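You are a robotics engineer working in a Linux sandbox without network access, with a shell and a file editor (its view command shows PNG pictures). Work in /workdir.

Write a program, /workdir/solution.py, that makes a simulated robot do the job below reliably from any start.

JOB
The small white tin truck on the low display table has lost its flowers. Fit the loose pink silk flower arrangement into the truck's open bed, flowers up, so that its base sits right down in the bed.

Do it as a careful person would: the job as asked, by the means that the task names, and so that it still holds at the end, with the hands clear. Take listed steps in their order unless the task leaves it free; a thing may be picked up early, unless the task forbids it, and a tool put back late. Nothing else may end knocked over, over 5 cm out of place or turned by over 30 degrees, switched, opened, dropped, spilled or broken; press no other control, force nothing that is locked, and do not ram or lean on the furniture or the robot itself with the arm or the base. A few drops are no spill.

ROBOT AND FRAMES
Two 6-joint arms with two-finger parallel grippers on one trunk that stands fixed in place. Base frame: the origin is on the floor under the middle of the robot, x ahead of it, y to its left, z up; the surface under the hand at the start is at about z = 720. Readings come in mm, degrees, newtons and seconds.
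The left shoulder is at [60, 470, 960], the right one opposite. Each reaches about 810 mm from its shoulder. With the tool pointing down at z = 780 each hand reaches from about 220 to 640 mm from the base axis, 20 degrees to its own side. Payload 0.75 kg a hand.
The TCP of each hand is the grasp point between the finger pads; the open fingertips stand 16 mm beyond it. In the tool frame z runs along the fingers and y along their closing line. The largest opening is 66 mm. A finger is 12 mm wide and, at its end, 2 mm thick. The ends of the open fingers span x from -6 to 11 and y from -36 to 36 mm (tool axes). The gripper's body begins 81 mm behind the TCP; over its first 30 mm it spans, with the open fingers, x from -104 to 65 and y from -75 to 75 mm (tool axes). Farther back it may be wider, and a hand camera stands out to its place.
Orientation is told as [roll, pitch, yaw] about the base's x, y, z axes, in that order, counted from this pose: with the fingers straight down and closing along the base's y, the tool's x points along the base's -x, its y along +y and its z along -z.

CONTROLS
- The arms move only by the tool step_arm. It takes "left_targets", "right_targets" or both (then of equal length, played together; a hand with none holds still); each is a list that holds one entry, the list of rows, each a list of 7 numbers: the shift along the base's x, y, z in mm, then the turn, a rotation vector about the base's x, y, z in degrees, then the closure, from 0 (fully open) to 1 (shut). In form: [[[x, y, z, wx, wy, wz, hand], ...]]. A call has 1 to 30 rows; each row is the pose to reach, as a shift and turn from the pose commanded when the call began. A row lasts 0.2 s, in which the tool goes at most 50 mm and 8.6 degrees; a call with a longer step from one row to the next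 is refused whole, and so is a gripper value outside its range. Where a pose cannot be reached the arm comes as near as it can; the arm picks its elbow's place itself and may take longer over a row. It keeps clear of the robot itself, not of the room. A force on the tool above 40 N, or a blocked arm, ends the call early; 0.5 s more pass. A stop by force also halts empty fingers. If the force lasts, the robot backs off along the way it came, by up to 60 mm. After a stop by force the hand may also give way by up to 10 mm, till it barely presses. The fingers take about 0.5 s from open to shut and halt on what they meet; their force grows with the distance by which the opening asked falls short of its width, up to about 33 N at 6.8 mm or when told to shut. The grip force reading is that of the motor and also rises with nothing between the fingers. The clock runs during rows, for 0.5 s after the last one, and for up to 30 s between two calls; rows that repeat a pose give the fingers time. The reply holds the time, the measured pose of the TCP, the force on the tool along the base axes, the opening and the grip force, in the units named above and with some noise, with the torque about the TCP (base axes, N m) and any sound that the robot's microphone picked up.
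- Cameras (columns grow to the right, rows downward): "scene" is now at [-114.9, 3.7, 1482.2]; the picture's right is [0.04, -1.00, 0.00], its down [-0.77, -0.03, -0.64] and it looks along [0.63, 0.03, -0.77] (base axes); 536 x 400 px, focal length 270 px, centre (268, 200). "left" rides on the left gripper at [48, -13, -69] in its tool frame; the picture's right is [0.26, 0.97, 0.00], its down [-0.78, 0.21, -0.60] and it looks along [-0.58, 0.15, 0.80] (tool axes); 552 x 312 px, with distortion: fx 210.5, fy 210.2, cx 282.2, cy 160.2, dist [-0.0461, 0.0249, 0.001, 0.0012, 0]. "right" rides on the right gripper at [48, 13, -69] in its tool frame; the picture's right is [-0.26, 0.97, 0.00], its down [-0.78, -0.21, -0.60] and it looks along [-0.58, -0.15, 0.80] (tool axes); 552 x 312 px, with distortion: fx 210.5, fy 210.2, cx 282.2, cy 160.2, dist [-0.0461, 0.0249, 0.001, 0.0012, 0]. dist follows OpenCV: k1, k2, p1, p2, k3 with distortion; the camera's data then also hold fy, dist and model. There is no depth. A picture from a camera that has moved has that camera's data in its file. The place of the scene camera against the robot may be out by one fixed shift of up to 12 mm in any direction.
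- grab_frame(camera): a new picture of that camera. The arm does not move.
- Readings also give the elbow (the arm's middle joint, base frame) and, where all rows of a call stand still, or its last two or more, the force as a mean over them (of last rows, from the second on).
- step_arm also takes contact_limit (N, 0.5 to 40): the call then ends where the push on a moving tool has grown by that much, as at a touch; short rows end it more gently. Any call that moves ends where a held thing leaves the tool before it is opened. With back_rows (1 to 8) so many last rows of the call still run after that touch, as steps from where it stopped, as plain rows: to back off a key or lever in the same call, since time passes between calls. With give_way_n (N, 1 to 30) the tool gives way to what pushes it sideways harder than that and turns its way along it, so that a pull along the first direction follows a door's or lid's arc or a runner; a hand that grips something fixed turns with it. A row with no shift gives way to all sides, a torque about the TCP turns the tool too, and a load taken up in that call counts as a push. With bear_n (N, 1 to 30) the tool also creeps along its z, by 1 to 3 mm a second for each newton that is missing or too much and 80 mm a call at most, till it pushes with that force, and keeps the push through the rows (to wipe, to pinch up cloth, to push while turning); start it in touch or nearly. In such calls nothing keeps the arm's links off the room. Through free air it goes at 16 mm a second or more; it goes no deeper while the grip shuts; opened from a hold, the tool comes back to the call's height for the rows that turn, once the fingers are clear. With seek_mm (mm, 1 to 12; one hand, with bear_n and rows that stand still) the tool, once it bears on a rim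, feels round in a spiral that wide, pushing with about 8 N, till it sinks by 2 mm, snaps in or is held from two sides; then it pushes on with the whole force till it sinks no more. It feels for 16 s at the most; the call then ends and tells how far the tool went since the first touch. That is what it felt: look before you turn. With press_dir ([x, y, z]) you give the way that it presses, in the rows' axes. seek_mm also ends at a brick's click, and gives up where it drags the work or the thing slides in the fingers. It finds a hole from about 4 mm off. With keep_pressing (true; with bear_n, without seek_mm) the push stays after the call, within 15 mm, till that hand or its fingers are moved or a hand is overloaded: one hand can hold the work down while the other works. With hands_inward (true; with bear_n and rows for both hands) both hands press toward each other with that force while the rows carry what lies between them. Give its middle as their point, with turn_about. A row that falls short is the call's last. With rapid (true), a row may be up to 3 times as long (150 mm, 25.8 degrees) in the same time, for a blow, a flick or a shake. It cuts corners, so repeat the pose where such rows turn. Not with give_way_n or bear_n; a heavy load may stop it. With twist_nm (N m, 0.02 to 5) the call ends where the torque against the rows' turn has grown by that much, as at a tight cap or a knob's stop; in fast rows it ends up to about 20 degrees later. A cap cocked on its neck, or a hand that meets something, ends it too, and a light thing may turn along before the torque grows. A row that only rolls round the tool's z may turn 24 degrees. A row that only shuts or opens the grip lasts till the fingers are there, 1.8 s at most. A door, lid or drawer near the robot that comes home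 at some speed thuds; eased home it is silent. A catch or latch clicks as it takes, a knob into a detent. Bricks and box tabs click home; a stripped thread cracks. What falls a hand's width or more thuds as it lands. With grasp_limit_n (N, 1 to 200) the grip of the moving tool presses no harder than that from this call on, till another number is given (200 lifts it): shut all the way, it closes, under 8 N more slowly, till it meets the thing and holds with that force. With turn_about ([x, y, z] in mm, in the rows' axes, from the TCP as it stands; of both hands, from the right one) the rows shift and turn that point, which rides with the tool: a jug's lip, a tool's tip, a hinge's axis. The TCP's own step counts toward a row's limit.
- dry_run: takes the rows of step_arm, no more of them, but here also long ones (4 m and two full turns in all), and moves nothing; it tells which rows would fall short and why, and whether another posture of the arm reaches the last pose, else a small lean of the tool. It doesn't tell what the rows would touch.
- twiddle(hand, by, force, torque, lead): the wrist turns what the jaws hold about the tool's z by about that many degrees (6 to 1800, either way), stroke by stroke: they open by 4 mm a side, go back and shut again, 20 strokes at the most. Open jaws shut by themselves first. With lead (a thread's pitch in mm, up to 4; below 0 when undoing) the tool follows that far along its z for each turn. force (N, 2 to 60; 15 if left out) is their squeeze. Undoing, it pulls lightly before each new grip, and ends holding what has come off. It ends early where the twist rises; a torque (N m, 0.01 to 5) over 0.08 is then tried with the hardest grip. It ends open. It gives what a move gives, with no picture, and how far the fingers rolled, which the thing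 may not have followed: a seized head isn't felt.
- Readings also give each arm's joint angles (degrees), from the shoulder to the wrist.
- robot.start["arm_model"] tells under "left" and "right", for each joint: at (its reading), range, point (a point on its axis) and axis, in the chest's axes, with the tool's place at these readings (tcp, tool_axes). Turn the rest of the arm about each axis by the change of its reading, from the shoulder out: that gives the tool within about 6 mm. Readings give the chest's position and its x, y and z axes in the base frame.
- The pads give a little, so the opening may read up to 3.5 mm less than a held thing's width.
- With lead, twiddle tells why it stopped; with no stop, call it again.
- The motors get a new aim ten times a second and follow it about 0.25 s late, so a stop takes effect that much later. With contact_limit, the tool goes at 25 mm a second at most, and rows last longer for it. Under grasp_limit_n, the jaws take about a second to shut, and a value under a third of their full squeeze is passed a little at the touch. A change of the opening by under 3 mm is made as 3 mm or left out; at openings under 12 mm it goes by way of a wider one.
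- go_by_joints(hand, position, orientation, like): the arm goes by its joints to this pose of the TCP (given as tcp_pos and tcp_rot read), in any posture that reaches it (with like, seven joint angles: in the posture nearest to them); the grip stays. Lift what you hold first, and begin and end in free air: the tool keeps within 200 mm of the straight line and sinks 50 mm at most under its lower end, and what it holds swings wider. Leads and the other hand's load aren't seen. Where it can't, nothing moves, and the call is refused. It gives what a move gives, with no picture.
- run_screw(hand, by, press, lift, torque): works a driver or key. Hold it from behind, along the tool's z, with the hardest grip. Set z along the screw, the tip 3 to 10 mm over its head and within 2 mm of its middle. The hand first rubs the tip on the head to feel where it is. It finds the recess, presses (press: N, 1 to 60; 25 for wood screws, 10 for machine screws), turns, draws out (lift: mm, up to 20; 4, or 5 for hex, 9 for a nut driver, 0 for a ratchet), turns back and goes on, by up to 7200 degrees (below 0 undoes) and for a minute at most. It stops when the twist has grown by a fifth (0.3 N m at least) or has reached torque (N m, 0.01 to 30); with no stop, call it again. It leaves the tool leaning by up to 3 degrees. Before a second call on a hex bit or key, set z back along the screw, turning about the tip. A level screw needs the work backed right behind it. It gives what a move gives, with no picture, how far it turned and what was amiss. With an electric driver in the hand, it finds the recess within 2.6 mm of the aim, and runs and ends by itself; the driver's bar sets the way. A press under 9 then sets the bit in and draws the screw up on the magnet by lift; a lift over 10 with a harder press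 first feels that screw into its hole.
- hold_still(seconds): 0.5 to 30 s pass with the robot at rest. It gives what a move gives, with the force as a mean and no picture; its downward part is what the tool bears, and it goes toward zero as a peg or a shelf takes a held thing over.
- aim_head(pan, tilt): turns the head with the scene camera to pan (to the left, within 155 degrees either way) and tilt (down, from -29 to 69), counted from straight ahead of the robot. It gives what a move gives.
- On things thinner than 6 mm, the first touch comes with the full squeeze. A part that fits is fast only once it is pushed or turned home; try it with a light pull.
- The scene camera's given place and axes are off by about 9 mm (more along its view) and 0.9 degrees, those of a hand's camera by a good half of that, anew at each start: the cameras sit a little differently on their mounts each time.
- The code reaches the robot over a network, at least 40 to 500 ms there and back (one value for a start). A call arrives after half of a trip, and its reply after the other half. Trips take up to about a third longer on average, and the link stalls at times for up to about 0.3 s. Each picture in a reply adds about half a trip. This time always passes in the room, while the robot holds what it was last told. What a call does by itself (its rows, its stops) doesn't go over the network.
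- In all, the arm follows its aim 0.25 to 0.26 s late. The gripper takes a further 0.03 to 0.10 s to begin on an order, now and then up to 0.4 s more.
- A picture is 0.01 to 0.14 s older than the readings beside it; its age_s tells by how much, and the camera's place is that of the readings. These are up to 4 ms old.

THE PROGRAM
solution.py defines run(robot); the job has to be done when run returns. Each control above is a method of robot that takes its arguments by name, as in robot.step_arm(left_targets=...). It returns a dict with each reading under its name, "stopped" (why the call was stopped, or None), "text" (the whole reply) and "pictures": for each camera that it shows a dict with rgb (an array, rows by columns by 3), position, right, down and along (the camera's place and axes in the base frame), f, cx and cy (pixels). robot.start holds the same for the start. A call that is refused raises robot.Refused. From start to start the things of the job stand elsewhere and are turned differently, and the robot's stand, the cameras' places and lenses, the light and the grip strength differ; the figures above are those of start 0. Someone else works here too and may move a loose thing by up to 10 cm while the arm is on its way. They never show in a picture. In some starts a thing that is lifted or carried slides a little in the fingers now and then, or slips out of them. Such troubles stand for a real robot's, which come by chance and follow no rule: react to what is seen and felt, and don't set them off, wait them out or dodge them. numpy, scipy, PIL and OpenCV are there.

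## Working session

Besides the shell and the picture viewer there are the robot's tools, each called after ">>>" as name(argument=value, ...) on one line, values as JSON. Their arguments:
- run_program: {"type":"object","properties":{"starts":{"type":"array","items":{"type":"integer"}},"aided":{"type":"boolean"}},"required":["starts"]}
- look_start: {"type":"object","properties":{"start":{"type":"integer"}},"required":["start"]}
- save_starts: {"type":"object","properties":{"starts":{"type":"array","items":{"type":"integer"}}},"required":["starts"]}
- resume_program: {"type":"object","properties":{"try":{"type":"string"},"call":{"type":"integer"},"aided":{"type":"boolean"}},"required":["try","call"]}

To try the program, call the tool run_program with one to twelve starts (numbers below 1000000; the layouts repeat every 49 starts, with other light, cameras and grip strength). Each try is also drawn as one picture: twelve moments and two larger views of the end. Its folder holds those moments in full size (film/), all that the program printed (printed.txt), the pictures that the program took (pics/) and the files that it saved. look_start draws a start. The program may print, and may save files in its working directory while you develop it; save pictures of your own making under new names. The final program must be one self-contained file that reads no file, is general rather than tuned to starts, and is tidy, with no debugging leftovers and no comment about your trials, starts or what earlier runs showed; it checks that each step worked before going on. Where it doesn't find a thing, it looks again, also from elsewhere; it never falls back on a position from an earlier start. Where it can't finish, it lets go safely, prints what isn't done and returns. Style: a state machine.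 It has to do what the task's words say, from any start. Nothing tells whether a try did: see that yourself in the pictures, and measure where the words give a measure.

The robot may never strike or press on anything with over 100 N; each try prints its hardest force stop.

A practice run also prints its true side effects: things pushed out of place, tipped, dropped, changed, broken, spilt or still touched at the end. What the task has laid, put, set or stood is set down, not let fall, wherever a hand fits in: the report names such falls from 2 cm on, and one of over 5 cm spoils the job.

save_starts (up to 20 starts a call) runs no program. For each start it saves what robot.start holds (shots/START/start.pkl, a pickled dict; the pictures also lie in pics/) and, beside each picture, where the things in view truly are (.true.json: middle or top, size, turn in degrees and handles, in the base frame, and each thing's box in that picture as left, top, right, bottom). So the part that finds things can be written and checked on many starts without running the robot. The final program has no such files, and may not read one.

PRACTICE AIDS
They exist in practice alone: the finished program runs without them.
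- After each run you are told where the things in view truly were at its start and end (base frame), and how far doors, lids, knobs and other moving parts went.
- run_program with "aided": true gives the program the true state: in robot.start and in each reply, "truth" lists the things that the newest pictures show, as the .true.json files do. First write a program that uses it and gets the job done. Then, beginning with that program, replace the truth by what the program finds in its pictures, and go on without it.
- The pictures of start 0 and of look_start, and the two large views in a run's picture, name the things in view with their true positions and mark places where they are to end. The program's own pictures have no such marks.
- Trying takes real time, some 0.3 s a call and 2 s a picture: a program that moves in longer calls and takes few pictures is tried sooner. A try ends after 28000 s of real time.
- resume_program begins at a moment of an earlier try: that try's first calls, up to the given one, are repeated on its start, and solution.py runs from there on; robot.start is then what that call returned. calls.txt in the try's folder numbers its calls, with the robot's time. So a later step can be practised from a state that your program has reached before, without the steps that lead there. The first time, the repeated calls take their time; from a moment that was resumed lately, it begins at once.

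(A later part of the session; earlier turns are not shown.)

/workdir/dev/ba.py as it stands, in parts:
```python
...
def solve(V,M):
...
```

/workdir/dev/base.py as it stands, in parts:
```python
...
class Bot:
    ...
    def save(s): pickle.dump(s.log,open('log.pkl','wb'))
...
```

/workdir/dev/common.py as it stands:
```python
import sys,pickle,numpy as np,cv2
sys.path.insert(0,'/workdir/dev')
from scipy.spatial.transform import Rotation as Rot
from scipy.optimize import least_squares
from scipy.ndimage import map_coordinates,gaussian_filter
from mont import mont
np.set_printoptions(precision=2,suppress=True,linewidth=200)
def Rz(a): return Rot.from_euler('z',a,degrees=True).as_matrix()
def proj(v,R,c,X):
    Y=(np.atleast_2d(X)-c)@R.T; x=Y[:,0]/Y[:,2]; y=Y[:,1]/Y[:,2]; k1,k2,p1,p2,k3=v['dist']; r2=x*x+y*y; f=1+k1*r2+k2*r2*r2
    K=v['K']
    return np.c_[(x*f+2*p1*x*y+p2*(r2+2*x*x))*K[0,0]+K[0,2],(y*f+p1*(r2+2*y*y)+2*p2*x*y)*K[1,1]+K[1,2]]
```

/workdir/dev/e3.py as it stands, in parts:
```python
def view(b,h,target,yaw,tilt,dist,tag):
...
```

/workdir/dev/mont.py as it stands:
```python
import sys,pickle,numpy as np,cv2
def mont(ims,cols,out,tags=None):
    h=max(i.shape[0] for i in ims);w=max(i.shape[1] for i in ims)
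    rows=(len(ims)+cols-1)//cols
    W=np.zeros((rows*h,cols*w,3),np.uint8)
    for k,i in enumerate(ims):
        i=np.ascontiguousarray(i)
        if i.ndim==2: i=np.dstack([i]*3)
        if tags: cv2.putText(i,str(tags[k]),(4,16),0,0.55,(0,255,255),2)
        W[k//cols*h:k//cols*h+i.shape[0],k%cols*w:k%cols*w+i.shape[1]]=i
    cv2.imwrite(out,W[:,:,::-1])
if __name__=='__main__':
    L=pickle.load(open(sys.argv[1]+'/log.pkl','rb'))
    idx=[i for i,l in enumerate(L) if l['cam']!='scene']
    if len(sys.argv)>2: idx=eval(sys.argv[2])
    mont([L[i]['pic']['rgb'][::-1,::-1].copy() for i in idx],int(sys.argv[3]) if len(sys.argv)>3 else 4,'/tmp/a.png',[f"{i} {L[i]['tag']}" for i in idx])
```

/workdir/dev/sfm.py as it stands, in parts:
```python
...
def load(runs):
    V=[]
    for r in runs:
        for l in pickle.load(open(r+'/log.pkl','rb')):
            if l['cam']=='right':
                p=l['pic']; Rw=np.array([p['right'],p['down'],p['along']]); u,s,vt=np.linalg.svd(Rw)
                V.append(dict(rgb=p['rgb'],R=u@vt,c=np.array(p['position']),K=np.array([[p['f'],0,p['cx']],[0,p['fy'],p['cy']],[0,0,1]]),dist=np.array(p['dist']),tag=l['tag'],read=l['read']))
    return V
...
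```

View /tmp/a.png

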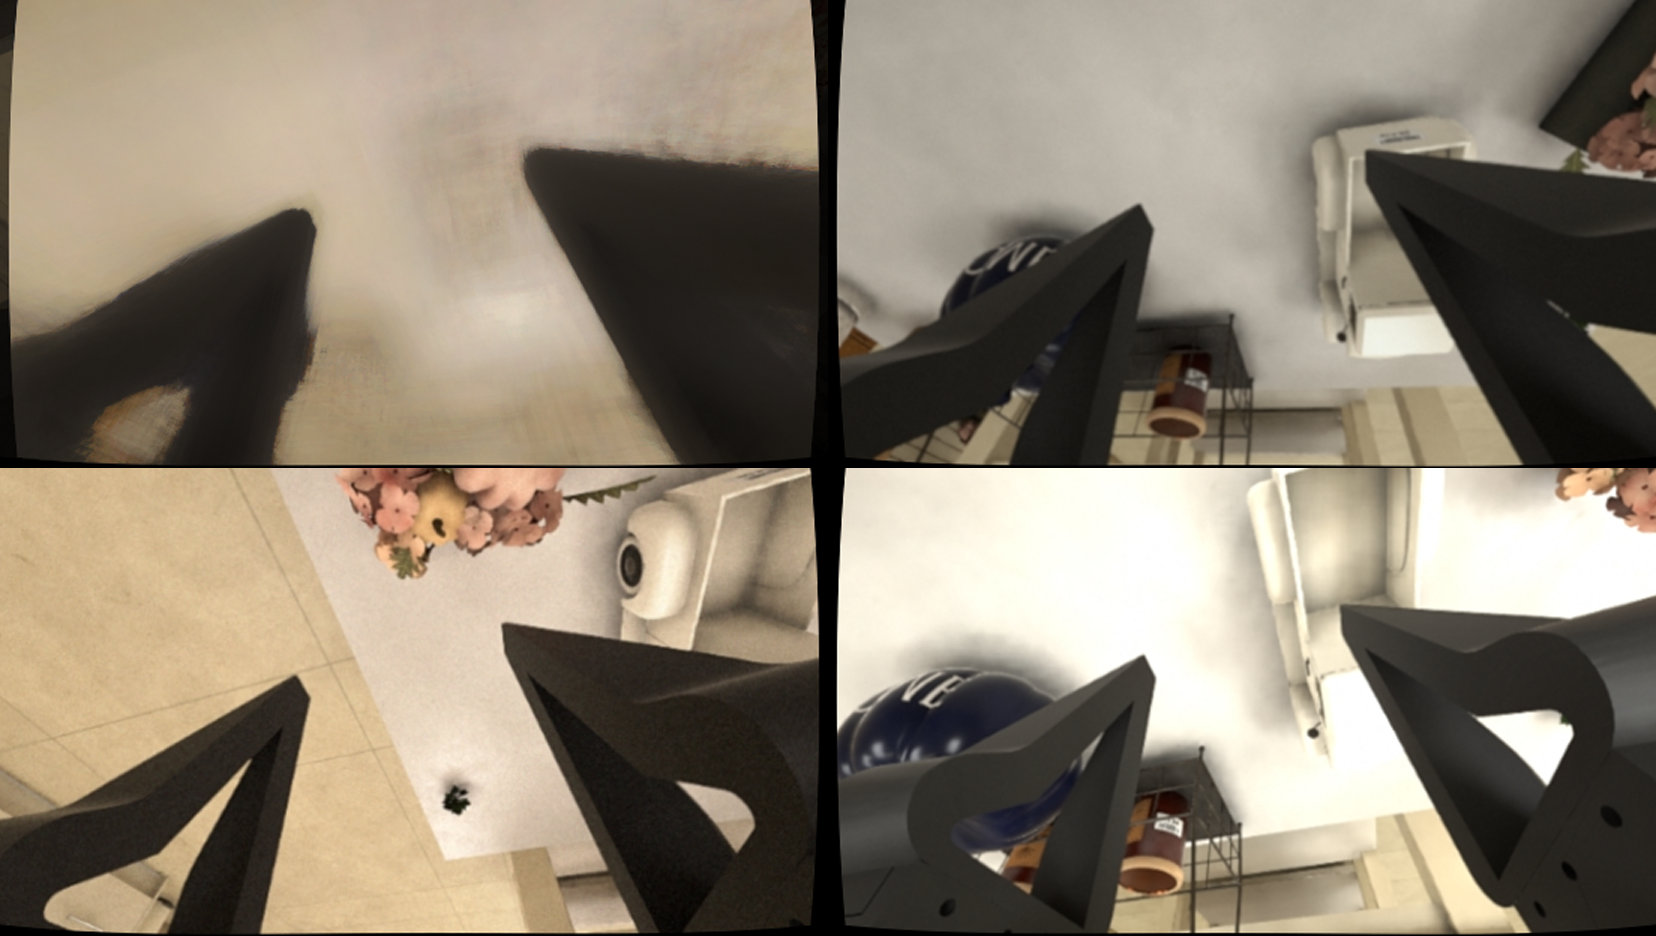

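```bash
cd /workdir; cat > dev/tips2.py <<'E'
from common import *
out=pickle.load(open('dev/tips.pkl','rb'))
# polylines in canonical picture: far-outer, corner A, corner B, far-inner ; dark lies to the 'inside'
T=[np.array([[140,168],[201,137],[210,153],[200,215.]]),np.array([[420,104],[350,99],[351,119],[385,180.]])]
def samples(P,sg):
    o=[]
    for a,b in zip(P[:-1],P[1:]):
        t=(b-a)/np.linalg.norm(b-a); n=sg*np.array([t[1],-t[0]]); o.append((a+np.linspace(.15,.85,10)[:,None]*(b-a),n))
    return o
res={}
for k,v in out.items():
    g=v[0].astype(float).mean(2); lg=np.log(g+15); R=[]
    for P,sg in zip(T,[1,-1]):
        S=samples(P,sg); dx,dy=np.meshgrid(np.arange(-28,29),np.arange(-28,29)); sc=0
        for q,n in S:
            for p in q:
                f=lambda u:map_coordinates(lg,[u[1]+dy,u[0]+dx],order=1)
                sc=sc+np.clip(f(p+2.5*n)-f(p-2.5*n),-.3,.7)
        j=np.unravel_index(sc.argmax(),sc.shape); P=P+[dx[j],dy[j]]; ok=True
        for it in range(2):
            Ls=[]
            for q,n in samples(P,sg):
                s=np.arange(-6,6.01,.25); pr=map_coordinates(g,[q[:,1:]+s*n[1],q[:,:1]+s*n[0]],order=1)
                gr=pr[:,4:]-pr[:,:-4]; m=gr.argmax(1); w=np.maximum(gr-gr.max(1,keepdims=True)*.5,0)*(np.abs(np.arange(gr.shape[1])-m[:,None])<8)+1e-9
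                e=q+((w*s[2:-2]).sum(1)/w.sum(1))[:,None]*n
                l=cv2.fitLine(e.astype(np.float32),cv2.DIST_HUBER,0,.01,.01).ravel(); nn=np.array([l[1],-l[0]]); Ls.append(np.r_[nn,-nn@l[2:]])
                if it==1 and (np.abs(e@nn+Ls[-1][2]).max()>.6 or gr.max(1).min()<12): ok=False
                if it==1 and len(Ls)==3: sharp=np.median((pr[:,-8]-pr[:,8])/gr.max(1))
            X=lambda a,b:(lambda c:c[:2]/c[2])(np.cross(a,b))
            A,B=X(Ls[0],Ls[1]),X(Ls[1],Ls[2]); pj=lambda p,l:p-l[:2]*(l[:2]@p+l[2])
            P=np.array([pj(P[0],Ls[0]),A,B,pj(P[3],Ls[2])])
            if not np.isfinite(P).all(): ok=False;break
        R.append((P,ok,sharp))
    if R[0][1] and R[1][1]: res[k]=(np.array([R[0][0],R[1][0]]),(R[0][2]+R[1][2])/2)
A=np.array([r[0] for r in res.values()]); print(len(A)); print(A.mean(0),A.std(0))
ks=sorted(res,key=lambda k:-res[k][1]); print([(k,float(round(res[k][1],1))) for k in ks[:10]+ks[-3:]],res.get((4,'right')))
d=pickle.load(open('shots/0/start.pkl','rb')); p=d['pictures']['right']
R=Rot.from_euler('xyz',d['right_tcp_rot'],degrees=True).as_matrix()@np.diag([-1,1,-1.])
Rc=np.array([p['right'],p['down'],p['along']])@R; c=np.array([47.84,12.65,-70.76]); print(Rc)
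def pr(X): Y=(X-c)@Rc.T; return Y[...,:2]/Y[...,2:]*210+[276,156]
m=A.mean(0)
for j in (1,2):
    s=least_squares(lambda x:np.r_[pr(x*[1,-1,1])-m[0,j],pr(x)-m[1,j]],[0,33,16.]); print(s.x,s.fun)
for j,j0 in ((0,1),(3,2)):
    x0=least_squares(lambda x:np.r_[pr(x*[1,-1,1])-m[0,j0],pr(x)-m[1,j0]],[0,33,16.]).x
    def f(x):
        o=[]
        for fi,sg in ((0,-1),(1,1)):
            t=m[fi,j]-m[fi,j0]; t/=np.linalg.norm(t); o.append((pr(np.array([x[0],x[1]*sg,-5]))-m[fi,j0])@[t[1],-t[0]])
        return o
    print(least_squares(f,[0,33.]).x)
pickle.dump(res,open('dev/tipres.pkl','wb'))
E
python3 dev/tips2.py
```

```text
52
[[[140.53 164.05]
  [200.89 130.77]
  [210.48 148.32]
  [197.85 209.12]]

 [[414.8  101.19]
  [345.78  94.58]
  [347.01 116.87]
  [378.85 177.01]]] [[[ 9.67  9.68]
  [ 9.37  7.51]
  [ 8.42  7.02]
  [ 9.59  8.94]]

 [[ 8.01 13.39]
  [ 8.42  9.17]
  [ 7.86  8.12]
  [ 8.77 11.08]]]
[((14, 'left'), 2.7), ((38, 'left'), 2.7), ((2, 'right'), 2.7), ((28, 'right'), 2.6), ((13, 'right'), 2.5), ((33, 'right'), 2.4), ((10, 'left'), 2.3), ((34, 'right'), 2.3), ((37, 'right'), 2.3), ((35, 'right'), 2.3), ((24, 'left'), 1.6), ((26, 'left'), 1.6), ((4, 'left'), 1.5)] (array([[[134.97, 164.78],
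        [194.63, 132.13],
        [205.16, 150.65],
        [192.15, 209.59]],

       [[414.84,  99.7 ],
        [346.49,  93.51],
        [347.82, 117.51],
        [378.78, 174.66]]]), np.float64(1.8643258802553033))
[[-0.26  0.97 -0.  ]
 [-0.78 -0.21 -0.6 ]
 [-0.58 -0.15  0.8 ]]
[10.69 32.19 12.23] [-0.08 -0.31  0.07  0.27]
[ 0.91 31.94 11.7 ] [-0.01 -0.05  0.01  0.05]
[13.59 41.39]
[-5.17 33.59]
```

```bash
cd /workdir; cat > dev/geom.py <<'E'
import itertools

import cv2
import numpy as np
from scipy.ndimage import map_coordinates
from scipy.optimize import least_squares
from scipy.spatial.transform import Rotation


# ---------------------------------------------------------------- poses (4 x 4, mm, degrees)

def pose(position=(0, 0, 0), turn=(0, 0, 0)):
    """A pose from a position and a rotation vector or matrix."""
    out = np.eye(4)
    out[:3, :3] = turn if np.ndim(turn) == 2 else Rotation.from_rotvec(turn, degrees=True).as_matrix()
    out[:3, 3] = position
    return out


def upright(position, yaw):
    return pose(position, (0, 0, yaw))


def carry(frame, points):
    return np.asarray(points, float) @ frame[:3, :3].T + frame[:3, 3]


def shifted(frame, shift):
    return pose(shift) @ frame


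def turn_between(start, goal):
    return Rotation.from_matrix(goal[:3, :3] @ start[:3, :3].T).as_rotvec(degrees=True)


def yaw_of(frame):
    return np.degrees(np.arctan2(frame[1, 0] - frame[0, 1], frame[0, 0] + frame[1, 1]))


def tilt_of(frame):
    return np.degrees(np.arccos(np.clip(frame[2, 2], -1, 1)))


def unit(vectors):
    return vectors / np.maximum(np.linalg.norm(vectors, axis=-1, keepdims=True), 1e-9)


inverse = np.linalg.inv
size = np.linalg.norm


# ---------------------------------------------------------------- pictures

class View:
    """A picture with its lens and the pose of its camera."""

    def __init__(self, picture, frame=None):
        self.rgb = np.asarray(picture["rgb"], np.float32)
        self.log_grey = np.log(self.rgb.mean(2) + 20)
        self.focal = picture["f"]
        self.lens = np.array([[self.focal, 0, picture["cx"]],
                              [0, picture.get("fy", self.focal), picture["cy"]], [0, 0, 1]])
        self.dist = np.array(picture.get("dist", np.zeros(5)), float)
        if frame is None:
            axes = np.array([picture["right"], picture["down"], picture["along"]]).T
            frame = pose(picture["position"], Rotation.from_matrix(axes).as_matrix())
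        self.frame = frame
        self.eye = frame[:3, 3]

    def depth(self, points):
        return (points - self.eye) @ self.frame[:3, 2]

    def project(self, points):
        local = (points - self.eye) @ self.frame[:3, :3]
        x, y = np.moveaxis(np.clip(local[..., :2] / np.maximum(local[..., 2:], 1), -2, 2), -1, 0)
        k1, k2, p1, p2, k3 = self.dist
        r2 = x * x + y * y
        gain = 1 + r2 * (k1 + r2 * (k2 + r2 * k3))
        flat = np.stack([x * gain + 2 * p1 * x * y + p2 * (r2 + 2 * x * x),
                         y * gain + 2 * p2 * x * y + p1 * (r2 + 2 * y * y)], -1)
        return flat * self.lens.diagonal()[:2] + self.lens[:2, 2]

    def rays(self, pixels):
        flat = cv2.undistortPoints(np.reshape(pixels, (-1, 1, 2)).astype(float), self.lens, self.dist)[:, 0]
        return np.c_[flat, np.ones(len(flat))] @ self.frame[:3, :3].T

    def at_height(self, pixels, height):
        """Where the rays through these pixels come down to that height."""
        rays = self.rays(pixels)
        return self.eye + rays * ((height - self.eye[2]) / np.minimum(rays[:, 2:], -1e-3))

    def shows(self, pixels, margin=2):
        limit = np.array(self.rgb.shape[1::-1]) - 1 - margin
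        return ((pixels >= margin) & (pixels <= limit)).all(-1)


def sample(image, pixels):
    return map_coordinates(image, np.moveaxis(pixels[..., ::-1], -1, 0), order=1, mode="nearest")


def blur(image, sigma):
    return cv2.GaussianBlur(image, (0, 0), sigma)
E
cat > dev/dots2.py <<'E'
from common import *
from geom import *
V,M,mask=pickle.load(open('dev/match.pkl','rb'))
Rs,cs,X,ci,pi,n=pickle.load(open('dev/ba_obj.pkl','rb'))
def mkview(i):
    K=V[i]['K']; return View(dict(rgb=V[i]['rgb'],f=K[0,0],fy=K[1,1],cx=K[0,2],cy=K[1,2],dist=V[i]['dist']),pose(cs[i],Rs[i].T))
def find_dots(view, radius):
    green = blur(view.rgb[..., 1], max(0.5, 0.22 * radius))
    dip = blur(green, 0.5 * radius) - green
    tint = blur(view.rgb, 0.3 * radius)
    peaks = (dip == cv2.dilate(dip, np.ones((3, 3)))) & (dip > 0.02 * green) & (tint[..., 0] > 1.2 * tint[..., 1])
    rows, cols = np.nonzero(peaks[1:-1, 1:-1])
    pixels = np.c_[cols, rows] + 1.0
    for axis, step in enumerate(np.eye(2)):
        before, here, after = (sample(dip, pixels.round() + k * step) for k in (-1, 0, 1))
        pixels[:, axis] += np.clip(0.5 * (before - after) / (before - 2 * here + after - 1e-6), -0.49, 0.49)
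    angles = np.arange(16) * np.pi / 8
    ring = sample(green, pixels[:, None] + radius * np.c_[np.cos(angles), np.sin(angles)])
    centre = sample(green, pixels)
    rise = ring.min(1) - centre
    keep = (rise > 0.06 * (centre + 15)) & (rise > 0.35 * (np.median(ring, 1) - centre))
    return pixels[keep]
if __name__=='__main__':
    W=[mkview(i) for i in range(len(V))]
    det=[find_dots(v,2.6*210/v.depth(np.array([0,0,95.]))) if v.depth(np.array([0,0,95.]))>90 else np.zeros((0,2)) for v in W]
    L0=pickle.load(open('dev/dots.pkl','rb')); cand=[l[0] for l in L0]
    dirs=unit(cs-[0,0,90])
    # more candidates from pairs of neighbouring views
    for i,j in itertools.combinations(range(93),2):
        if not 0.93<dirs[i]@dirs[j]<0.985 or max(dirs[i,2],dirs[j,2])>.8: continue
        a,b=unit(W[i].rays(det[i]))[:,None],unit(W[j].rays(det[j]))[None]; nn=np.cross(a,b); t=cs[j]-cs[i]
        ok=np.abs(unit(nn)@t)<.3; s=(np.cross(t,b)*nn).sum(-1)/(nn*nn).sum(-1); P=(cs[i]+a*s[...,None])[ok]
        cand+=list(P[(np.abs(P[:,:2]).max(1)<90)&(P[:,2]>55)&(P[:,2]<120)])
    cand=np.array(cand); cnt=sum((size(v.project(cand)[:,None]-d[None],axis=2).min(1)<.7)*1 for v,d in zip(W[:93],det))
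    L=[]
    for k in np.argsort(-cnt):
        x=cand[k]
        if cnt[k]<6 or any(size(x-l[0])<5 for l in L): continue
        for it in range(2):
            o=[]
            for i in range(93):
                e=size(det[i]-W[i].project(x),axis=1); j=e.argmin()
                if e[j]<.8: o.append((i,det[i][j]))
            r=least_squares(lambda x:np.concatenate([W[i].project(x)-u for i,u in o]),x,loss='cauchy',f_scale=.3); x=r.x
        d=unit(np.array([cs[i]-x for i,_ in o])); 
        L.append((x,len(o),np.sqrt(np.mean(r.fun**2)),o))
        for i,u in o: det[i]=det[i][size(det[i]-u,axis=1)>0]
        cnt=cnt
    L=[l for l in L if l[1]>=7 and l[2]<.24]
    # facing: the direction that best separates views that see a dot from those that do not
    N=unit(np.random.default_rng(0).normal(size=(3000,3))); out=[]
    for x,c,e,o in L:
        d=unit(cs[:93]-x); seen=np.zeros(93); seen[[i for i,_ in o]]=1; inpic=np.array([v.shows(v.project(x),4) for v in W[:93]])
        sc=((np.clip((d@N.T-.5)*6,-1,1))*((seen*3-1)*inpic)[:,None]).sum(0); m=N[sc.argmax()]
        out.append(np.r_[x,m,c,e,seen[(d@m>.5)&inpic].mean()])
    out=np.array(out); print(len(out)); print(out.round(2)); np.save('dev/dots2.npy',out)
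E
time python3 dev/dots2.py
```

```text
37
[[-54.39 -18.6  103.82   0.09  -0.37   0.92  77.     0.1    0.91]
 [-12.74 -41.92  94.66  -0.09  -0.23   0.97  74.     0.15   0.92]
 [ 38.73  38.11 100.4    0.22   0.03   0.97  71.     0.11   0.97]
 [ 32.71 -44.4   88.33   0.39  -0.08   0.92  60.     0.19   0.81]
 [-17.81  40.2  102.21   0.     0.27   0.96  57.     0.22   0.81]
 [-49.62 -36.    88.83  -0.32   0.08   0.94  57.     0.21   0.79]
 [ 21.14  41.87  93.42  -0.37   0.39   0.84  53.     0.19   0.83]
 [ 49.75  34.12  92.61   0.5   -0.11   0.86  52.     0.11   0.83]
 [ 13.57 -52.09  86.6    0.12  -0.47   0.87  52.     0.21   0.72]
 [-48.99  -1.16 106.96  -0.12  -0.68   0.72  51.     0.19   0.7 ]
 [ 28.83  29.66 100.36   0.24   0.44   0.87  50.     0.19   0.86]
 [-64.88   3.56 106.75  -0.13   0.42   0.9   50.     0.19   0.76]
 [  2.17 -36.62  93.61   0.22  -0.67   0.7   41.     0.14   0.69]
 [ 11.72 -45.41  92.49  -0.18  -0.62   0.76  37.     0.22   0.56]
 [  0.08 -48.47  91.96   0.3   -0.75   0.59  32.     0.15   0.71]
 [-46.8  -11.3  106.25  -0.57   0.24   0.79  29.     0.23   0.55]
 [-64.9  -41.79  88.16  -0.46  -0.02   0.89  26.     0.24   0.46]
 [-57.94  37.02  88.59  -0.02   0.71   0.7   25.     0.22   0.69]
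 [-56.02 -42.21  86.51  -0.79  -0.1    0.6   23.     0.16   0.75]
 [-71.71 -10.8  103.71  -0.72  -0.1    0.69  22.     0.2    1.  ]
 [ 42.69  22.65  94.74   0.78  -0.34   0.52  22.     0.15   0.65]
 [-69.94 -43.76  77.35  -0.72  -0.1    0.69  21.     0.24   0.88]
 [-60.08 -26.57 102.97  -0.61  -0.6    0.53  20.     0.23   0.65]
 [ -4.72 -55.08  81.58   0.19  -0.91   0.36  19.     0.21   1.  ]
 [-52.54  48.68  83.08  -0.06   0.81   0.58  18.     0.2    0.94]
 [-66.8   13.45  91.69  -0.11   0.89   0.44  16.     0.23   0.88]
 [-44.34 -49.42  71.18   0.48  -0.87   0.11  15.     0.13   0.88]
 [-67.96 -22.61  93.09  -0.47  -0.79   0.4   15.     0.23   0.86]
 [-58.62 -53.06  79.1   -0.46  -0.72   0.51  15.     0.23   0.93]
 [ -1.85 -43.3   99.1   -0.48  -0.29  -0.83  14.     0.2     nan]
 [-47.93 -51.58  83.78  -0.88  -0.08  -0.47  13.     0.22    nan]
 [-20.03 -45.58  83.87  -0.37  -0.9    0.22  11.     0.17   0.83]
 [ 26.88 -51.27  96.84  -0.48  -0.29  -0.83  10.     0.23    nan]
 [ 16.83 -45.48  95.17  -0.48  -0.29  -0.83  14.     0.22    nan]
 [-11.45  17.68 105.34  -0.48  -0.29  -0.83   9.     0.15    nan]
 [-72.05   0.35 113.67  -0.88  -0.08  -0.47   7.     0.21    nan]
 [-40.16   2.47 110.02  -0.46   0.88   0.07   7.     0.22   0.62]]/workdir/dev/dots2.py:55: RuntimeWarning: Mean of empty slice.
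  out.append(np.r_[x,m,c,e,seen[(d@m>.5)&inpic].mean()])
numpy/_core/_methods.py:144: RuntimeWarning: invalid value encountered in scalar divide
  ret = ret.dtype.type(ret / rcount)

real	0m10.572s
user	0m7.872s
sys	0m3.444s
```

```bash
cd /workdir; cat > dev/flow.py <<'E'


# ---------------------------------------------------------------- the flower arrangement
# Its frame: origin under the middle of the block, x along the block toward the end that has no flowers.

BLOCK = np.array([105.0, 71.0, 58.0])
FLOWER_MIDDLE = np.array([-12.0, 0.0, 97.0])
# The dark centre of each blossom: its place, and the way it faces.
BLOSSOMS = np.array([
    [-54.4, -18.6, 103.8, 0.1, -0.4, 0.9], [-12.7, -41.9, 94.7, -0.1, -0.2, 1.0],
    [38.7, 38.1, 100.4, 0.2, 0.0, 1.0], [32.7, -44.4, 88.3, 0.4, -0.1, 0.9],
    [-17.8, 40.2, 102.2, 0.0, 0.3, 1.0], [-49.6, -36.0, 88.8, -0.3, 0.1, 0.9],
    [21.1, 41.9, 93.4, -0.4, 0.4, 0.8], [49.8, 34.1, 92.6, 0.5, -0.1, 0.9],
    [13.6, -52.1, 86.6, 0.1, -0.5, 0.9], [-49.0, -1.2, 107.0, -0.1, -0.7, 0.7],
    [28.8, 29.7, 100.4, 0.2, 0.4, 0.9], [-64.9, 3.6, 106.8, -0.1, 0.4, 0.9],
    [2.2, -36.6, 93.6, 0.2, -0.7, 0.7], [0.1, -48.5, 92.0, 0.3, -0.7, 0.6],
    [-57.9, 37.0, 88.6, 0.0, 0.7, 0.7], [-56.0, -42.2, 86.5, -0.8, -0.1, 0.6],
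    [-71.7, -10.8, 103.7, -0.7, -0.1, 0.7], [42.7, 22.6, 94.7, 0.8, -0.3, 0.5],
    [-69.9, -43.8, 77.4, -0.7, -0.1, 0.7], [-4.7, -55.1, 81.6, 0.2, -0.9, 0.4],
    [-52.5, 48.7, 83.1, -0.1, 0.8, 0.6], [-66.8, 13.5, 91.7, -0.1, 0.9, 0.4],
    [-44.3, -49.4, 71.2, 0.5, -0.9, 0.1], [-68.0, -22.6, 93.1, -0.5, -0.8, 0.4],
    [-58.6, -53.1, 79.1, -0.5, -0.7, 0.5], [-20.0, -45.6, 83.9, -0.4, -0.9, 0.2],
    [29.3, -58.1, 80.2, 0.2, -0.7, 0.7], [-78.4, -0.6, 91.9, -0.9, 0.2, 0.3],
    [-68.6, 39.0, 81.2, -0.8, 0.3, 0.5], [-19.5, 67.8, 85.3, 0.0, 0.9, 0.4],
    [42.7, 47.7, 91.2, 0.4, 0.7, 0.6], [50.4, 37.0, 76.9, 0.9, 0.1, 0.3],
    [38.3, -49.7, 66.2, 0.9, -0.3, 0.3],
])


def find_dots(view, radius):
    """Pixels of small dark red spots that have lighter petals all round at that radius."""
    green = blur(view.rgb[..., 1], max(0.5, 0.22 * radius))
    dip = blur(green, 0.5 * radius) - green
    tint = blur(view.rgb, 0.3 * radius)
    peaks = (dip == cv2.dilate(dip, np.ones((3, 3)))) & (dip > 0.015 * green) & (tint[..., 0] > 1.15 * tint[..., 1])
    rows, cols = np.nonzero(peaks[1:-1, 1:-1])
    pixels = np.c_[cols, rows] + 1.0
    for axis, step in enumerate(np.eye(2)):
        before, here, after = (sample(dip, pixels.round() + k * step) for k in (-1, 0, 1))
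        pixels[:, axis] += np.clip(0.5 * (before - after) / (before - 2 * here + after - 1e-6), -0.49, 0.49)
    angles = np.arange(16) * np.pi / 8
    ring = sample(green, pixels[:, None] + radius * np.c_[np.cos(angles), np.sin(angles)])
    centre = sample(green, pixels)
    rise = ring.min(1) - centre
    return pixels[(rise > 0.03 * (centre + 15)) & (rise > 0.25 * (np.median(ring, 1) - centre))]


def dots_near(view, middle):
    radius = np.clip(2.6 * view.focal / max(view.depth(middle), 1), 2.4, 7)
    return find_dots(view, radius)


def facing_blossoms(view, frame):
    places = carry(frame, BLOSSOMS[:, :3])
    facing = (unit(view.eye - places) * unit(BLOSSOMS[:, 3:] @ frame[:3, :3].T)).sum(1) > 0.35
    return BLOSSOMS[facing & view.shows(view.project(places), 4) & (view.depth(places) > 30), :3]


def match_blossoms(view, dots, frame, gate):
    places = facing_blossoms(view, frame)
    if not len(places) or not len(dots):
        return places[:0], dots[:0]
    gaps = size(view.project(carry(frame, places))[:, None] - dots, axis=2)
    near = gaps.min(1) < gate
    return places[near], dots[gaps.argmin(1)[near]]


def adjust(frame, pivot, misfit, spread, scale):
    """Robustly move a pose so that misfit(pose), in pixels, gets small; spread is how far it may be off."""
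    about = frame @ pose(pivot)
    moved = lambda step: about @ pose(step[:3], step[3:]) @ pose(-pivot)
    step = np.zeros(6)
    for _ in range(4):
        error = misfit(moved(step))
        slope = np.array([misfit(moved(step + 0.01 * way)) - error for way in np.eye(6)]).T / 0.01
        weight = 1 / (scale ** 2 + error ** 2)
        stiffness = 1 / np.square(spread)
        step = step - np.linalg.solve(slope.T * weight @ slope + np.diag(stiffness),
                                      slope.T * weight @ error + stiffness * step)
    return moved(step)


def fit_blossoms(view, dots, frame, gates=(4, 3, 2, 1.5, 1.2)):
    """Refine the arrangement's pose; also gives how well the blossoms agree (about 1 for each)."""
    for gate in gates:
        places, pixels = match_blossoms(view, dots, frame, gate)
        if len(places) < 4:
            return frame, 0.0
        frame = adjust(frame, FLOWER_MIDDLE, lambda f: (view.project(carry(f, places)) - pixels).ravel(),
                       [12, 12, 12, 4, 4, 4], 0.3 * gate)
    places, pixels = match_blossoms(view, dots, frame, gates[-1])
    error = size(view.project(carry(frame, places)) - pixels, axis=1)
    return frame, np.exp(-(error / 0.9) ** 2).sum()


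def locate_flowers(view, near, reach):
    """The pose of the upright arrangement whose flowers lie within reach of near, and its agreement."""
    dots = dots_near(view, near)
    dots = dots[size(view.at_height(dots, near[2]) - near, axis=1) < reach + 90] if len(dots) else dots
    if len(dots) < 6:
        return None, 0.0
    guesses = []
    for yaw, rise in itertools.product(range(0, 360, 4), (-14, 0, 14)):
        frame = upright(near + [0, 0, rise], yaw) @ pose(-FLOWER_MIDDLE)
        places = carry(frame, BLOSSOMS[:, :3])
        places = places[(unit(view.eye - places) * (BLOSSOMS[:, 3:] @ frame[:3, :3].T)).sum(1) > 0.5]
        rays = view.rays(dots)
        hits = view.eye + rays * ((places[:, None, 2:] - view.eye[2]) / np.minimum(rays[:, 2:], -1e-3))
        shifts = (hits - places[:, None])[..., :2].reshape(-1, 2)
        bins = np.arange(-reach, reach + 1, 1.5)
        votes = blur(np.histogram2d(*shifts.T, bins=(bins, bins))[0], 1.2)
        best = np.unravel_index(votes.argmax(), votes.shape)
        guesses.append((votes.max(), shifted(frame, [*(bins[list(best)] + 0.75), 0])))
    guesses.sort(key=lambda guess: -guess[0])
    return max((fit_blossoms(view, dots, frame) for _, frame in guesses[:12]), key=lambda fit: fit[1])
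E
cat > /tmp/v.py <<'E'
import sys; sys.path.insert(0,'dev')
from dots2 import *
exec(open('dev/flow.py').read())
import time
rng=np.random.default_rng(0)
for sig,noise in((0,0),(.9,3)):
  out=[]
  for i in range(0,93,4):
    v=mkview(i); T=pose(rng.normal(size=3)*6,rng.normal(size=3)*2.5); T=pose(cs[i])@T@pose(-cs[i])
    rgb=V[i]['rgb'].astype(np.float32)
    if sig: rgb=blur(rgb,sig)+rng.normal(size=rgb.shape)*noise
    K=V[i]['K']; w=View(dict(rgb=rgb,f=K[0,0],fy=K[1,1],cx=K[0,2],cy=K[1,2],dist=V[i]['dist']),T@v.frame)
    t=time.time(); f,s=locate_flowers(w,np.array([10,10,97.]),70)
    if f is None: print(i,'none'); continue
    E=inverse(T)@f
    out.append([i,s,size(carry(E,[18,-10,137])-[18,-10,137]),size(E[:3,3]),size(turn_between(np.eye(4),E)),time.time()-t])
  print(np.array(out).T.round(1))
E
python3 /tmp/v.py
```

```text
[[ 0.   4.   8.  12.  16.  20.  24.  28.  32.  36.  40.  44.  48.  52.  56.  60.  64.  68.  72.  76.  80.  84.  88.  92. ]
 [11.2 11.8 13.8 12.4 12.4  8.8 13.6 13.8 13.2 12.6 11.6 12.3  8.4 11.8  8.4 10.3 10.1  9.6  7.1 10.8 11.2 14.2  9.1  8. ]
 [ 0.1  0.2  0.2  0.3  0.4  0.3  0.2  0.1  0.2  0.4  0.3  0.6  0.9  0.2  0.4  0.3  0.3  0.2  0.8  1.5  1.7  0.5  0.5  1.2]
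 [ 0.1  0.3  0.4  0.5  0.9  0.5  0.3  0.2  0.1  0.5  0.4  0.9  1.6  0.2  1.6  0.3  0.4  0.3  0.5  1.1  2.8  0.3  0.5  1.2]
 [ 0.1  0.2  0.2  0.3  0.5  0.3  0.1  0.1  0.1  0.3  0.3  0.6  0.9  0.2  0.8  0.2  0.3  0.2  0.3  0.7  1.6  0.2  0.3  0.8]
 [ 0.3  0.3  0.3  0.4  0.3  0.3  0.3  0.3  0.3  0.3  0.3  0.3  0.3  0.3  0.3  0.3  0.3  0.3  0.2  0.2  0.3  0.3  0.3  0.3]]
[[ 0.   4.   8.  12.  16.  20.  24.  28.  32.  36.  40.  44.  48.  52.  56.  60.  64.  68.  72.  76.  80.  84.  88.  92. ]
 [ 9.4 10.7 11.1 10.8 12.2  7.5 11.3 12.6 11.2  8.4 10.4  9.3  8.8 11.3  8.7 10.3  9.1  9.4  3.2  9.6  9.6 13.6  9.   6. ]
 [ 0.2  0.6  0.5  0.3  0.3  0.4  0.2  0.3  0.4  1.1  0.3  0.5  0.5  0.2  0.8  0.4  0.4  0.4 62.2  1.2  0.5  0.4  0.3  0.1]
 [ 0.3  0.8  0.5  0.3  0.5  0.5  0.3  0.7  0.8  1.7  0.5  0.9  0.7  0.5  0.9  0.4  0.5  0.5 71.1  0.9  1.   0.2  0.6  0.5]
 [ 0.1  0.4  0.1  0.1  0.3  0.4  0.1  0.4  0.5  1.   0.2  0.6  0.4  0.2  0.5  0.3  0.1  0.3 40.7  0.5  0.5  0.2  0.2  0.2]
 [ 0.3  0.3  0.3  0.3  0.3  0.3  0.3  0.3  0.3  0.3  0.3  0.3  0.3  0.3  0.3  0.3  0.3  0.3  0.2  0.2  0.3  0.3  0.3  0.3]]
```

```bash
cd /workdir; cat > dev/fing.py <<'E'


# ---------------------------------------------------------------- the fingers in the hand's picture

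# Outline of an open finger's end in the tool frame; the other finger is its mirror image in y.
FINGER = np.array([[13.6, 41.4, -5.0], [10.7, 32.2, 12.2], [0.9, 31.9, 11.7], [-5.2, 33.6, -5.0]])


def outline(corners, count=10):
    """Points along a chain of corners, and the chain's direction at each."""
    along = np.linspace(0.15, 0.85, count)[:, None]
    points = [a + along * (b - a) for a, b in zip(corners[:-1], corners[1:])]
    return np.concatenate(points), np.repeat(unit(np.diff(corners, axis=0)), count, axis=0)


def across(view, points, tangents):
    """The pixels of points on lines, and the unit step across each line in the picture."""
    pixels = view.project(points)
    way = unit(view.project(points + tangents) - pixels)
    return pixels, np.stack([way[..., 1], -way[..., 0]], -1)


def snap_to_steps(image, pixels, normals, reach):
    """The strongest rise of brightness along each normal: its pixel and its height."""
    steps = np.arange(-reach - 1.5, reach + 1.51, 0.25)
    profile = sample(image, pixels[:, None] + steps[:, None] * normals[:, None])
    rise, steps = profile[:, 6:] - profile[:, :-6], steps[3:-3]
    top = rise.max(1, keepdims=True)
    weight = np.maximum(rise - 0.6 * top, 0) * (np.abs(steps - steps[rise.argmax(1), None]) < 1.6) + 1e-9
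    return pixels + normals * ((weight * steps).sum(1) / weight.sum(1))[:, None], top[:, 0]


def calibrate_mount(picture, mount):
    """The camera's pose in the tool frame, from the open fingers' outline, and the share of it that is seen."""
    view = View(picture, mount)
    sides = outline(FINGER[::-1]), outline(FINGER * [1, -1, 1])
    points, tangents = (np.concatenate(part) for part in zip(*sides))
    shifts = np.array(list(itertools.product(np.arange(-12, 12.1, 1.0), repeat=3)))
    pixels, normals = across(view, points + shifts[:, None], tangents)
    contrast = sample(view.log_grey, pixels + 2 * normals) - sample(view.log_grey, pixels - 2 * normals)
    tool = pose(shifts[np.clip(contrast, -0.3, 0.6).sum(1).argmax()])
    for reach in (3, 2):
        pixels, normals = across(view, carry(tool, points), tangents)
        found, rise = snap_to_steps(view.rgb.mean(2), pixels, normals, reach)
        clear = rise > 10
        misfit = lambda f: ((view.project(carry(f, points)) - found) * normals).sum(1)[clear]
        tool = adjust(tool, np.zeros(3), misfit, [5, 5, 5, 0.1, 0.1, 0.1], 0.5)
    return inverse(tool) @ mount, np.sum(np.abs(misfit(tool)) < 1) / len(points)
E
cat > /tmp/v.py <<'E'
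import sys; sys.path.insert(0,'dev')
from common import *
from geom import *
exec(open('dev/flow.py').read());exec(open('dev/fing.py').read())
out=[]
for s in range(0,49,2):
    d=pickle.load(open(f'shots/{s}/start.pkl','rb'))
    for h in ['left','right']:
        p=d['pictures'][h]; T=pose(d[h+'_tcp_pos'],Rot.from_euler('xyz',d[h+'_tcp_rot'],degrees=True).as_matrix()@np.diag([-1,1,-1.]))
        m=inverse(T)@View(p).frame; m2,q=calibrate_mount(p,m); out.append([*(m2-m)[:3,3],q])
out=np.array(out); print(out.T.round(1)); print(out.mean(0),out.std(0))
E
time python3 /tmp/v.py
```

```text
[[  2.4   0.3   4.7  -4.6   2.   -1.3  -1.7   5.8  -1.7   4.    3.2  -9.5  -9.8  -8.2   4.6   4.5  -1.2  -2.9  -3.4   5.6   1.4   5.    2.7   2.9  -3.3  -6.2  -0.2  -0.3   9.6   9.5   0.6  -6.3
   -1.3   6.4  -0.6   3.9   1.4   5.5   2.3   1.5   2.8  -8.1   1.1  -2.   -1.2   4.8  -7.   -7.   -4.3   9.8]
 [  5.6   8.3   4.6  -1.4   2.3   0.5  -0.5  -3.3   2.6  -4.6   2.7   1.8  -2.   -2.   -2.   -0.6  -1.9  -4.7   5.5   4.2   3.1  -3.1  -3.7   5.5  -2.7   2.3   4.    4.3  -0.7   2.    1.3   1.9
   -3.3  -0.4   3.5  -0.6  -1.3   4.3   0.8  -2.4   0.3   2.6   3.1  -0.7  -1.4  -2.7   5.4  -1.4   2.2  -4.4]
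 [ -5.6   4.9 -12.3  -4.7   3.1   4.2   4.2  -2.3  -7.9  -1.7  -1.8   6.    5.6   8.7  -7.   -4.   -7.4  -2.2  -2.8   1.5  -4.7   1.8   1.   -5.6  -2.    8.   -2.9   2.2  -5.6  -8.4  -8.8   3.9
    2.1  -4.1  -5.   -3.9   3.   -6.5 -11.2  -2.2   4.3   4.8  -6.4  -1.    2.1  -5.7  12.5   1.3   2.4  -4.6]
 [  1.    1.    1.    1.    1.    1.    1.    0.9   1.    1.    1.    1.    1.    1.    1.    1.    1.    1.    1.    1.    1.    1.    1.    0.9   1.    1.    1.    1.    1.    1.    1.    1.
    1.    1.    1.    1.    1.    1.    1.    1.    1.    1.    1.    1.    1.    1.    1.    1.    1.    0.9]]
[ 0.32  0.65 -1.22  0.99] [4.88 3.15 5.35 0.03]
real	0m21.048s
user	0m16.625s
sys	0m4.571s
```

```bash
cd /workdir; sed -i 's/np.arange(-12, 12.1, 1.0)/np.arange(-18, 18.1, 1.2)/' dev/fing.py; cat > dev/arm0.py <<'E'

import pickle
DOWN = np.diag([-1.0, 1.0, -1.0])
np.set_printoptions(precision=1,suppress=True,linewidth=200)
def tool_pose(p,az,lean,roll=0):
    return pose(p,(0,0,az))@pose(turn=(0,-lean,0))@pose(turn=DOWN)@pose(turn=(0,0,roll))
class Bot:
    def __init__(s,robot):
        s.r=robot; s.last=robot.start; s.grip={'left':0.,'right':0.}; s.log=[]; s.mount={}; s.truth=robot.start.get('truth')
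        for h in s.grip:
            if h in robot.start['pictures']:
                p=robot.start['pictures'][h]; s.mount[h],q=calibrate_mount(p,inverse(s.T(h))@View(p).frame)
    def T(s,h): return pose(s.last[h+'_tcp_pos'],Rotation.from_euler('xyz',s.last[h+'_tcp_rot'],degrees=True).as_matrix()@DOWN)
    def rel(s,h,d,w=(0,0,0),step=35,turn=7,hold=1,**kw):
        d=np.array(d,float);w=np.array(w,float)
        n=int(max(1,np.ceil(size(d)/step),np.ceil(size(w)/turn)))
        parts=int(np.ceil(n/27)); n=int(np.ceil(n/parts)); d=d/parts; w=w/parts
        for _ in range(parts):
            rows=[[*map(float,d*k/n),*map(float,w*k/n),s.grip[h]] for k in list(range(1,n+1))+[n]*hold]
            s.last=s.r.step_arm(**{h+'_targets':[rows]},**kw)
            if s.last['stopped']: print('STOP',s.last['stopped']); break
        s.truth=s.last.get('truth')
    def err(s,h,G): T=s.T(h); return G[:3,3]-T[:3,3],turn_between(T,G)
    def goto(s,h,G,**kw): s.rel(h,*s.err(h,G),**kw)
    def settle(s,h,G,n=4,tol=1.,say=False,**kw):
        for k in range(n):
            s.goto(h,G,**kw); d,w=s.err(h,G)
            if say: print('   ',d,w)
            if size(d)<tol and size(w)<1: break
    def snap(s,cam,tag=''):
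        r=s.r.grab_frame(camera=cam); p=r['pictures'][cam]; s.truth=r.get('truth')
        v=View(p,s.T(cam)@s.mount[cam] if cam!='scene' else None)
        s.log.append(dict(tag=tag,cam=cam,pic=p,frame=v.frame,truth=r.get('truth'),read={k:v for k,v in s.last.items() if k not in('pictures','text','arm_model','truth')}))
        return v
    def save(s): pickle.dump(s.log,open('log.pkl','wb'))
    def tr(s,name):
        for t in s.truth or []:
            if name in t['name']: return t
    def say(s,h,tag=''):
        l=s.last; f=s.tr('flower arr') or {}
        print(tag,'gap',l[h+'_finger_gap'],l[h+'_grip_force'],'F',l[h+'_ft_force'],'q',l[h+'_joint angles'],f.get('centre'),f.get('yaw'),f.get('tilt'))
E
cat > dev/e4.py <<'E'
def run(robot):
    b=Bot(robot); h='right'
    f=b.tr('flower arr'); F=upright([*f['centre'][:2],720],f['yaw'])
    b.goto('left',tool_pose([330,60,960],-70,25))
    b.goto(h,tool_pose(carry(F,[18,-10,200]),f['yaw'],0))
    v=b.snap(h); F,s=locate_flowers(v,carry(F,FLOWER_MIDDLE),60); print(s,F[:3,3],yaw_of(F),tilt_of(F))
    G=lambda up,z=139: F@tool_pose([18,-10,z+up+12],0,0)@pose([-6,0,0])
    b.grip[h]=.5
    for up in (25,25,25):
        b.settle(h,G(up,133),say=True)
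        v=b.snap(h); F,s=fit_blossoms(v,dots_near(v,carry(F,FLOWER_MIDDLE)),F,(8,6,4,3,2,1.5)); print(s,F[:3,3],yaw_of(F),tilt_of(F))
    for up in (12,5,0):
        b.settle(h,G(up,133),say=True,n=2); b.say(h)
    v=b.snap(h); b.snap('left')
    F,s=fit_blossoms(v,dots_near(v,carry(F,FLOWER_MIDDLE)),F,(8,6,4,3,2,1.5)); print(s,F[:3,3],yaw_of(F),tilt_of(F),(inverse(F)@b.T(h))[:3,3])
    b.grip[h]=1; b.rel(h,(0,0,0),hold=4); b.say(h,'closed'); b.snap(h); b.snap('left')
    b.rel(h,(0,0,50),step=10); b.snap(h); b.snap('left'); b.say(h,'lift')
    b.last=robot.hold_still(seconds=5);  b.snap(h); b.snap('left'); b.say(h,'wait')
    b.rel(h,(0,0,-50),step=10); b.grip[h]=0.5; b.rel(h,(0,0,0),hold=4); b.rel(h,(0,0,60)); b.say(h,'end')
    b.save()
E
cat dev/geom.py dev/flow.py dev/fing.py dev/arm0.py dev/e4.py > solution.py
```

```text
(no output)
```

>>> run_program(starts=[4], aided=true)

```text
start 4: the program ran to its end; ended at 36 s after 30 calls; force stops 0; side effects: none; picture: runs/008_start4/film.png
truly, at the start (base frame, mm): small silk flower arrangement middle [412.0, -213.0, 793.0], turned -19.0 degrees; third top-shelf truck bed top [467.0, 50.0, 751.0], turned 0.0 degrees; third top-shelf truck rear wheels middle [458.0, 50.0, 747.0], turned to 0.0 degrees (shut 0.0, open 360.0); small tin truck middle [555.0, 50.0, 804.0], turned 0.0 degrees; boxwood sprig middle [747.0, -227.0, 740.0], turned 0.0 degrees
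truly, at the end (base frame, mm): small silk flower arrangement middle [466.0, -190.0, 793.0], turned -19.0 degrees; third top-shelf truck bed top [467.0, 50.0, 751.0], turned 0.0 degrees; third top-shelf truck rear wheels middle [458.0, 50.0, 747.0], turned to 0.0 degrees (shut 0.0, open 360.0); small tin truck middle [555.0, 50.0, 804.0], turned 0.0 degrees; boxwood sprig middle [747.0, -227.0, 740.0], turned 0.0 degrees; third top-shelf truck front wheels middle [645.0, 50.0, 747.0], turned to 0.0 degrees (shut 0.0, open 360.0)
truly, parts that move: third top-shelf truck rear wheels turns from 0 (shut) to 360 (open) degrees: 0 at the start, 0 to 0 on the way, 0 at the end; third top-shelf truck front wheels turns from 0 (shut) to 360 (open) degrees: 0 at the start, 0 to 0 on the way, 0 at the end
6.912137486299494 [ 414.5 -223.2  725.1] -13.986002369239472 4.059519447511828
    [ 0.4 -0.2 -0.2] [-0.  -0.3  0.6]
0.0 [ 414.5 -223.2  725.1] -13.986002369239472 4.059519447511828
    [0.3 0.1 0.3] [ 0.2 -0.2 -0. ]
0.0 [ 414.5 -223.2  725.1] -13.986002369239472 4.059519447511828
    [ 0.4 -0.4  2.8] [ 0.2  0.2 -0.3]
    [ 0.7 -0.2  2.9] [ 0.3  0.1 -0.3]
    [2.8 1.  3.1] [ 0.1 -0.8  0.1]
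    [0.7 0.6 1.4] [ 0.1 -0.3 -0. ]
0.0 [ 414.5 -223.2  725.1] -13.986002369239472 4.059519447511828
    [ -3.2  -3.2 -10.7] [-0.8  0.9 -0.2]
    [-0.8 -0.4  0.2] [-0.1  0.5  0.2]
 gap 33.0 0.0 F [3.4, 2.4, 6.5] q [34.9, 22.8, 0.0, 93.1, -4.6, 64.0, 51.1] [466.0, -190.0, 793.0] -19.0 0
    [0.1 0.7 0.4] [ 0.1 -0.   0.2]
 gap 33.0 0.1 F [2.3, 2.8, 5.6] q [34.8, 23.5, 0.0, 93.4, -4.6, 63.5, 51.0] [466.0, -190.0, 793.0] -19.0 0
    [-0.5 -0.4 -0.1] [ 0.1 -0.   0.2]
 gap 33.0 0.1 F [2.8, 3.3, 6.0] q [34.8, 24.1, 0.0, 93.5, -4.6, 62.9, 51.0] [466.0, -190.0, 793.0] -19.0 0
0.0 [ 414.5 -223.2  725.1] -13.986002369239472 4.059519447511828 [ 24.4  -9.5 145.1]
closed gap 0.0 21.6 F [1.5, 2.7, 4.7] q [34.7, 24.1, 0.0, 93.6, -4.6, 62.9, 50.8] [466.0, -190.0, 793.0] -19.0 0
lift gap 0.0 21.6 F [-2.1, -1.3, -8.2] q [34.8, 22.3, 0.0, 90.1, -4.5, 70.5, 50.4] [466.0, -190.0, 793.0] -19.0 0
wait gap 0.0 22.1 F [1.9, 2.2, -6.9] q [34.8, 22.2, 0.0, 89.8, -4.5, 70.6, 50.4] [466.0, -190.0, 793.0] -19.0 0
end gap 33.0 0.1 F [-2.2, -1.1, -9.8] q [34.7, 21.6, 0.0, 89.2, -4.1, 72.1, 49.8] [466.0, -190.0, 793.0] -19.0 0
```

```bash
cd /workdir; cat > dev/e4.py <<'E'
def track(b,h,F):
    v=b.snap(h); F2,s=fit_blossoms(v,dots_near(v,carry(F,FLOWER_MIDDLE)),F,(8,6,4,3,2,1.5))
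    if s<5: F2,s=locate_flowers(v,carry(F,FLOWER_MIDDLE),110)
    print('fit',round(s,1),F2[:3,3],round(yaw_of(F2),1),round(tilt_of(F2),1),'in tool',(inverse(F2)@b.T(h))[:3,3],turn_between(tool_pose([0,0,0],0,0),inverse(F2)@b.T(h))); return F2 if s>4 else F
def run(robot):
    b=Bot(robot); h='right'
    f=b.tr('flower arr'); F=upright([*f['centre'][:2],720],f['yaw'])
    b.goto('left',tool_pose([330,60,960],-60,20))
    b.goto(h,tool_pose(carry(F,[18,-10,215]),f['yaw'],0))
    F=track(b,h,F)
    G=lambda up,z=139: F@tool_pose([18,-10,z+up+12],0,0)@pose([-6,0,0])
    b.grip[h]=.5
    for up in (45,25,25):
        b.settle(h,G(up,133),say=True)
        F=track(b,h,F)
    for up in (12,5,0):
        b.settle(h,G(up,133),say=True,n=2,step=8); b.say(h)
    F=track(b,h,F); b.snap('left')
    b.grip[h]=1; b.rel(h,(0,0,0),hold=4); b.say(h,'closed'); F=track(b,h,F); b.snap('left')
    T=b.T(h); b.rel(h,(0,0,50),step=10); F=track(b,h,b.T(h)@inverse(T)@F); b.snap('left'); b.say(h,'lift')
    b.last=robot.hold_still(seconds=5); F=track(b,h,F); b.snap('left'); b.say(h,'wait')
    b.rel(h,(0,0,-50),step=10); b.grip[h]=0.5; b.rel(h,(0,0,0),hold=4); b.rel(h,(0,0,60)); b.say(h,'end')
    b.save()
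E
cat dev/geom.py dev/flow.py dev/fing.py dev/arm0.py dev/e4.py > solution.py
```

```text
(no output)
```

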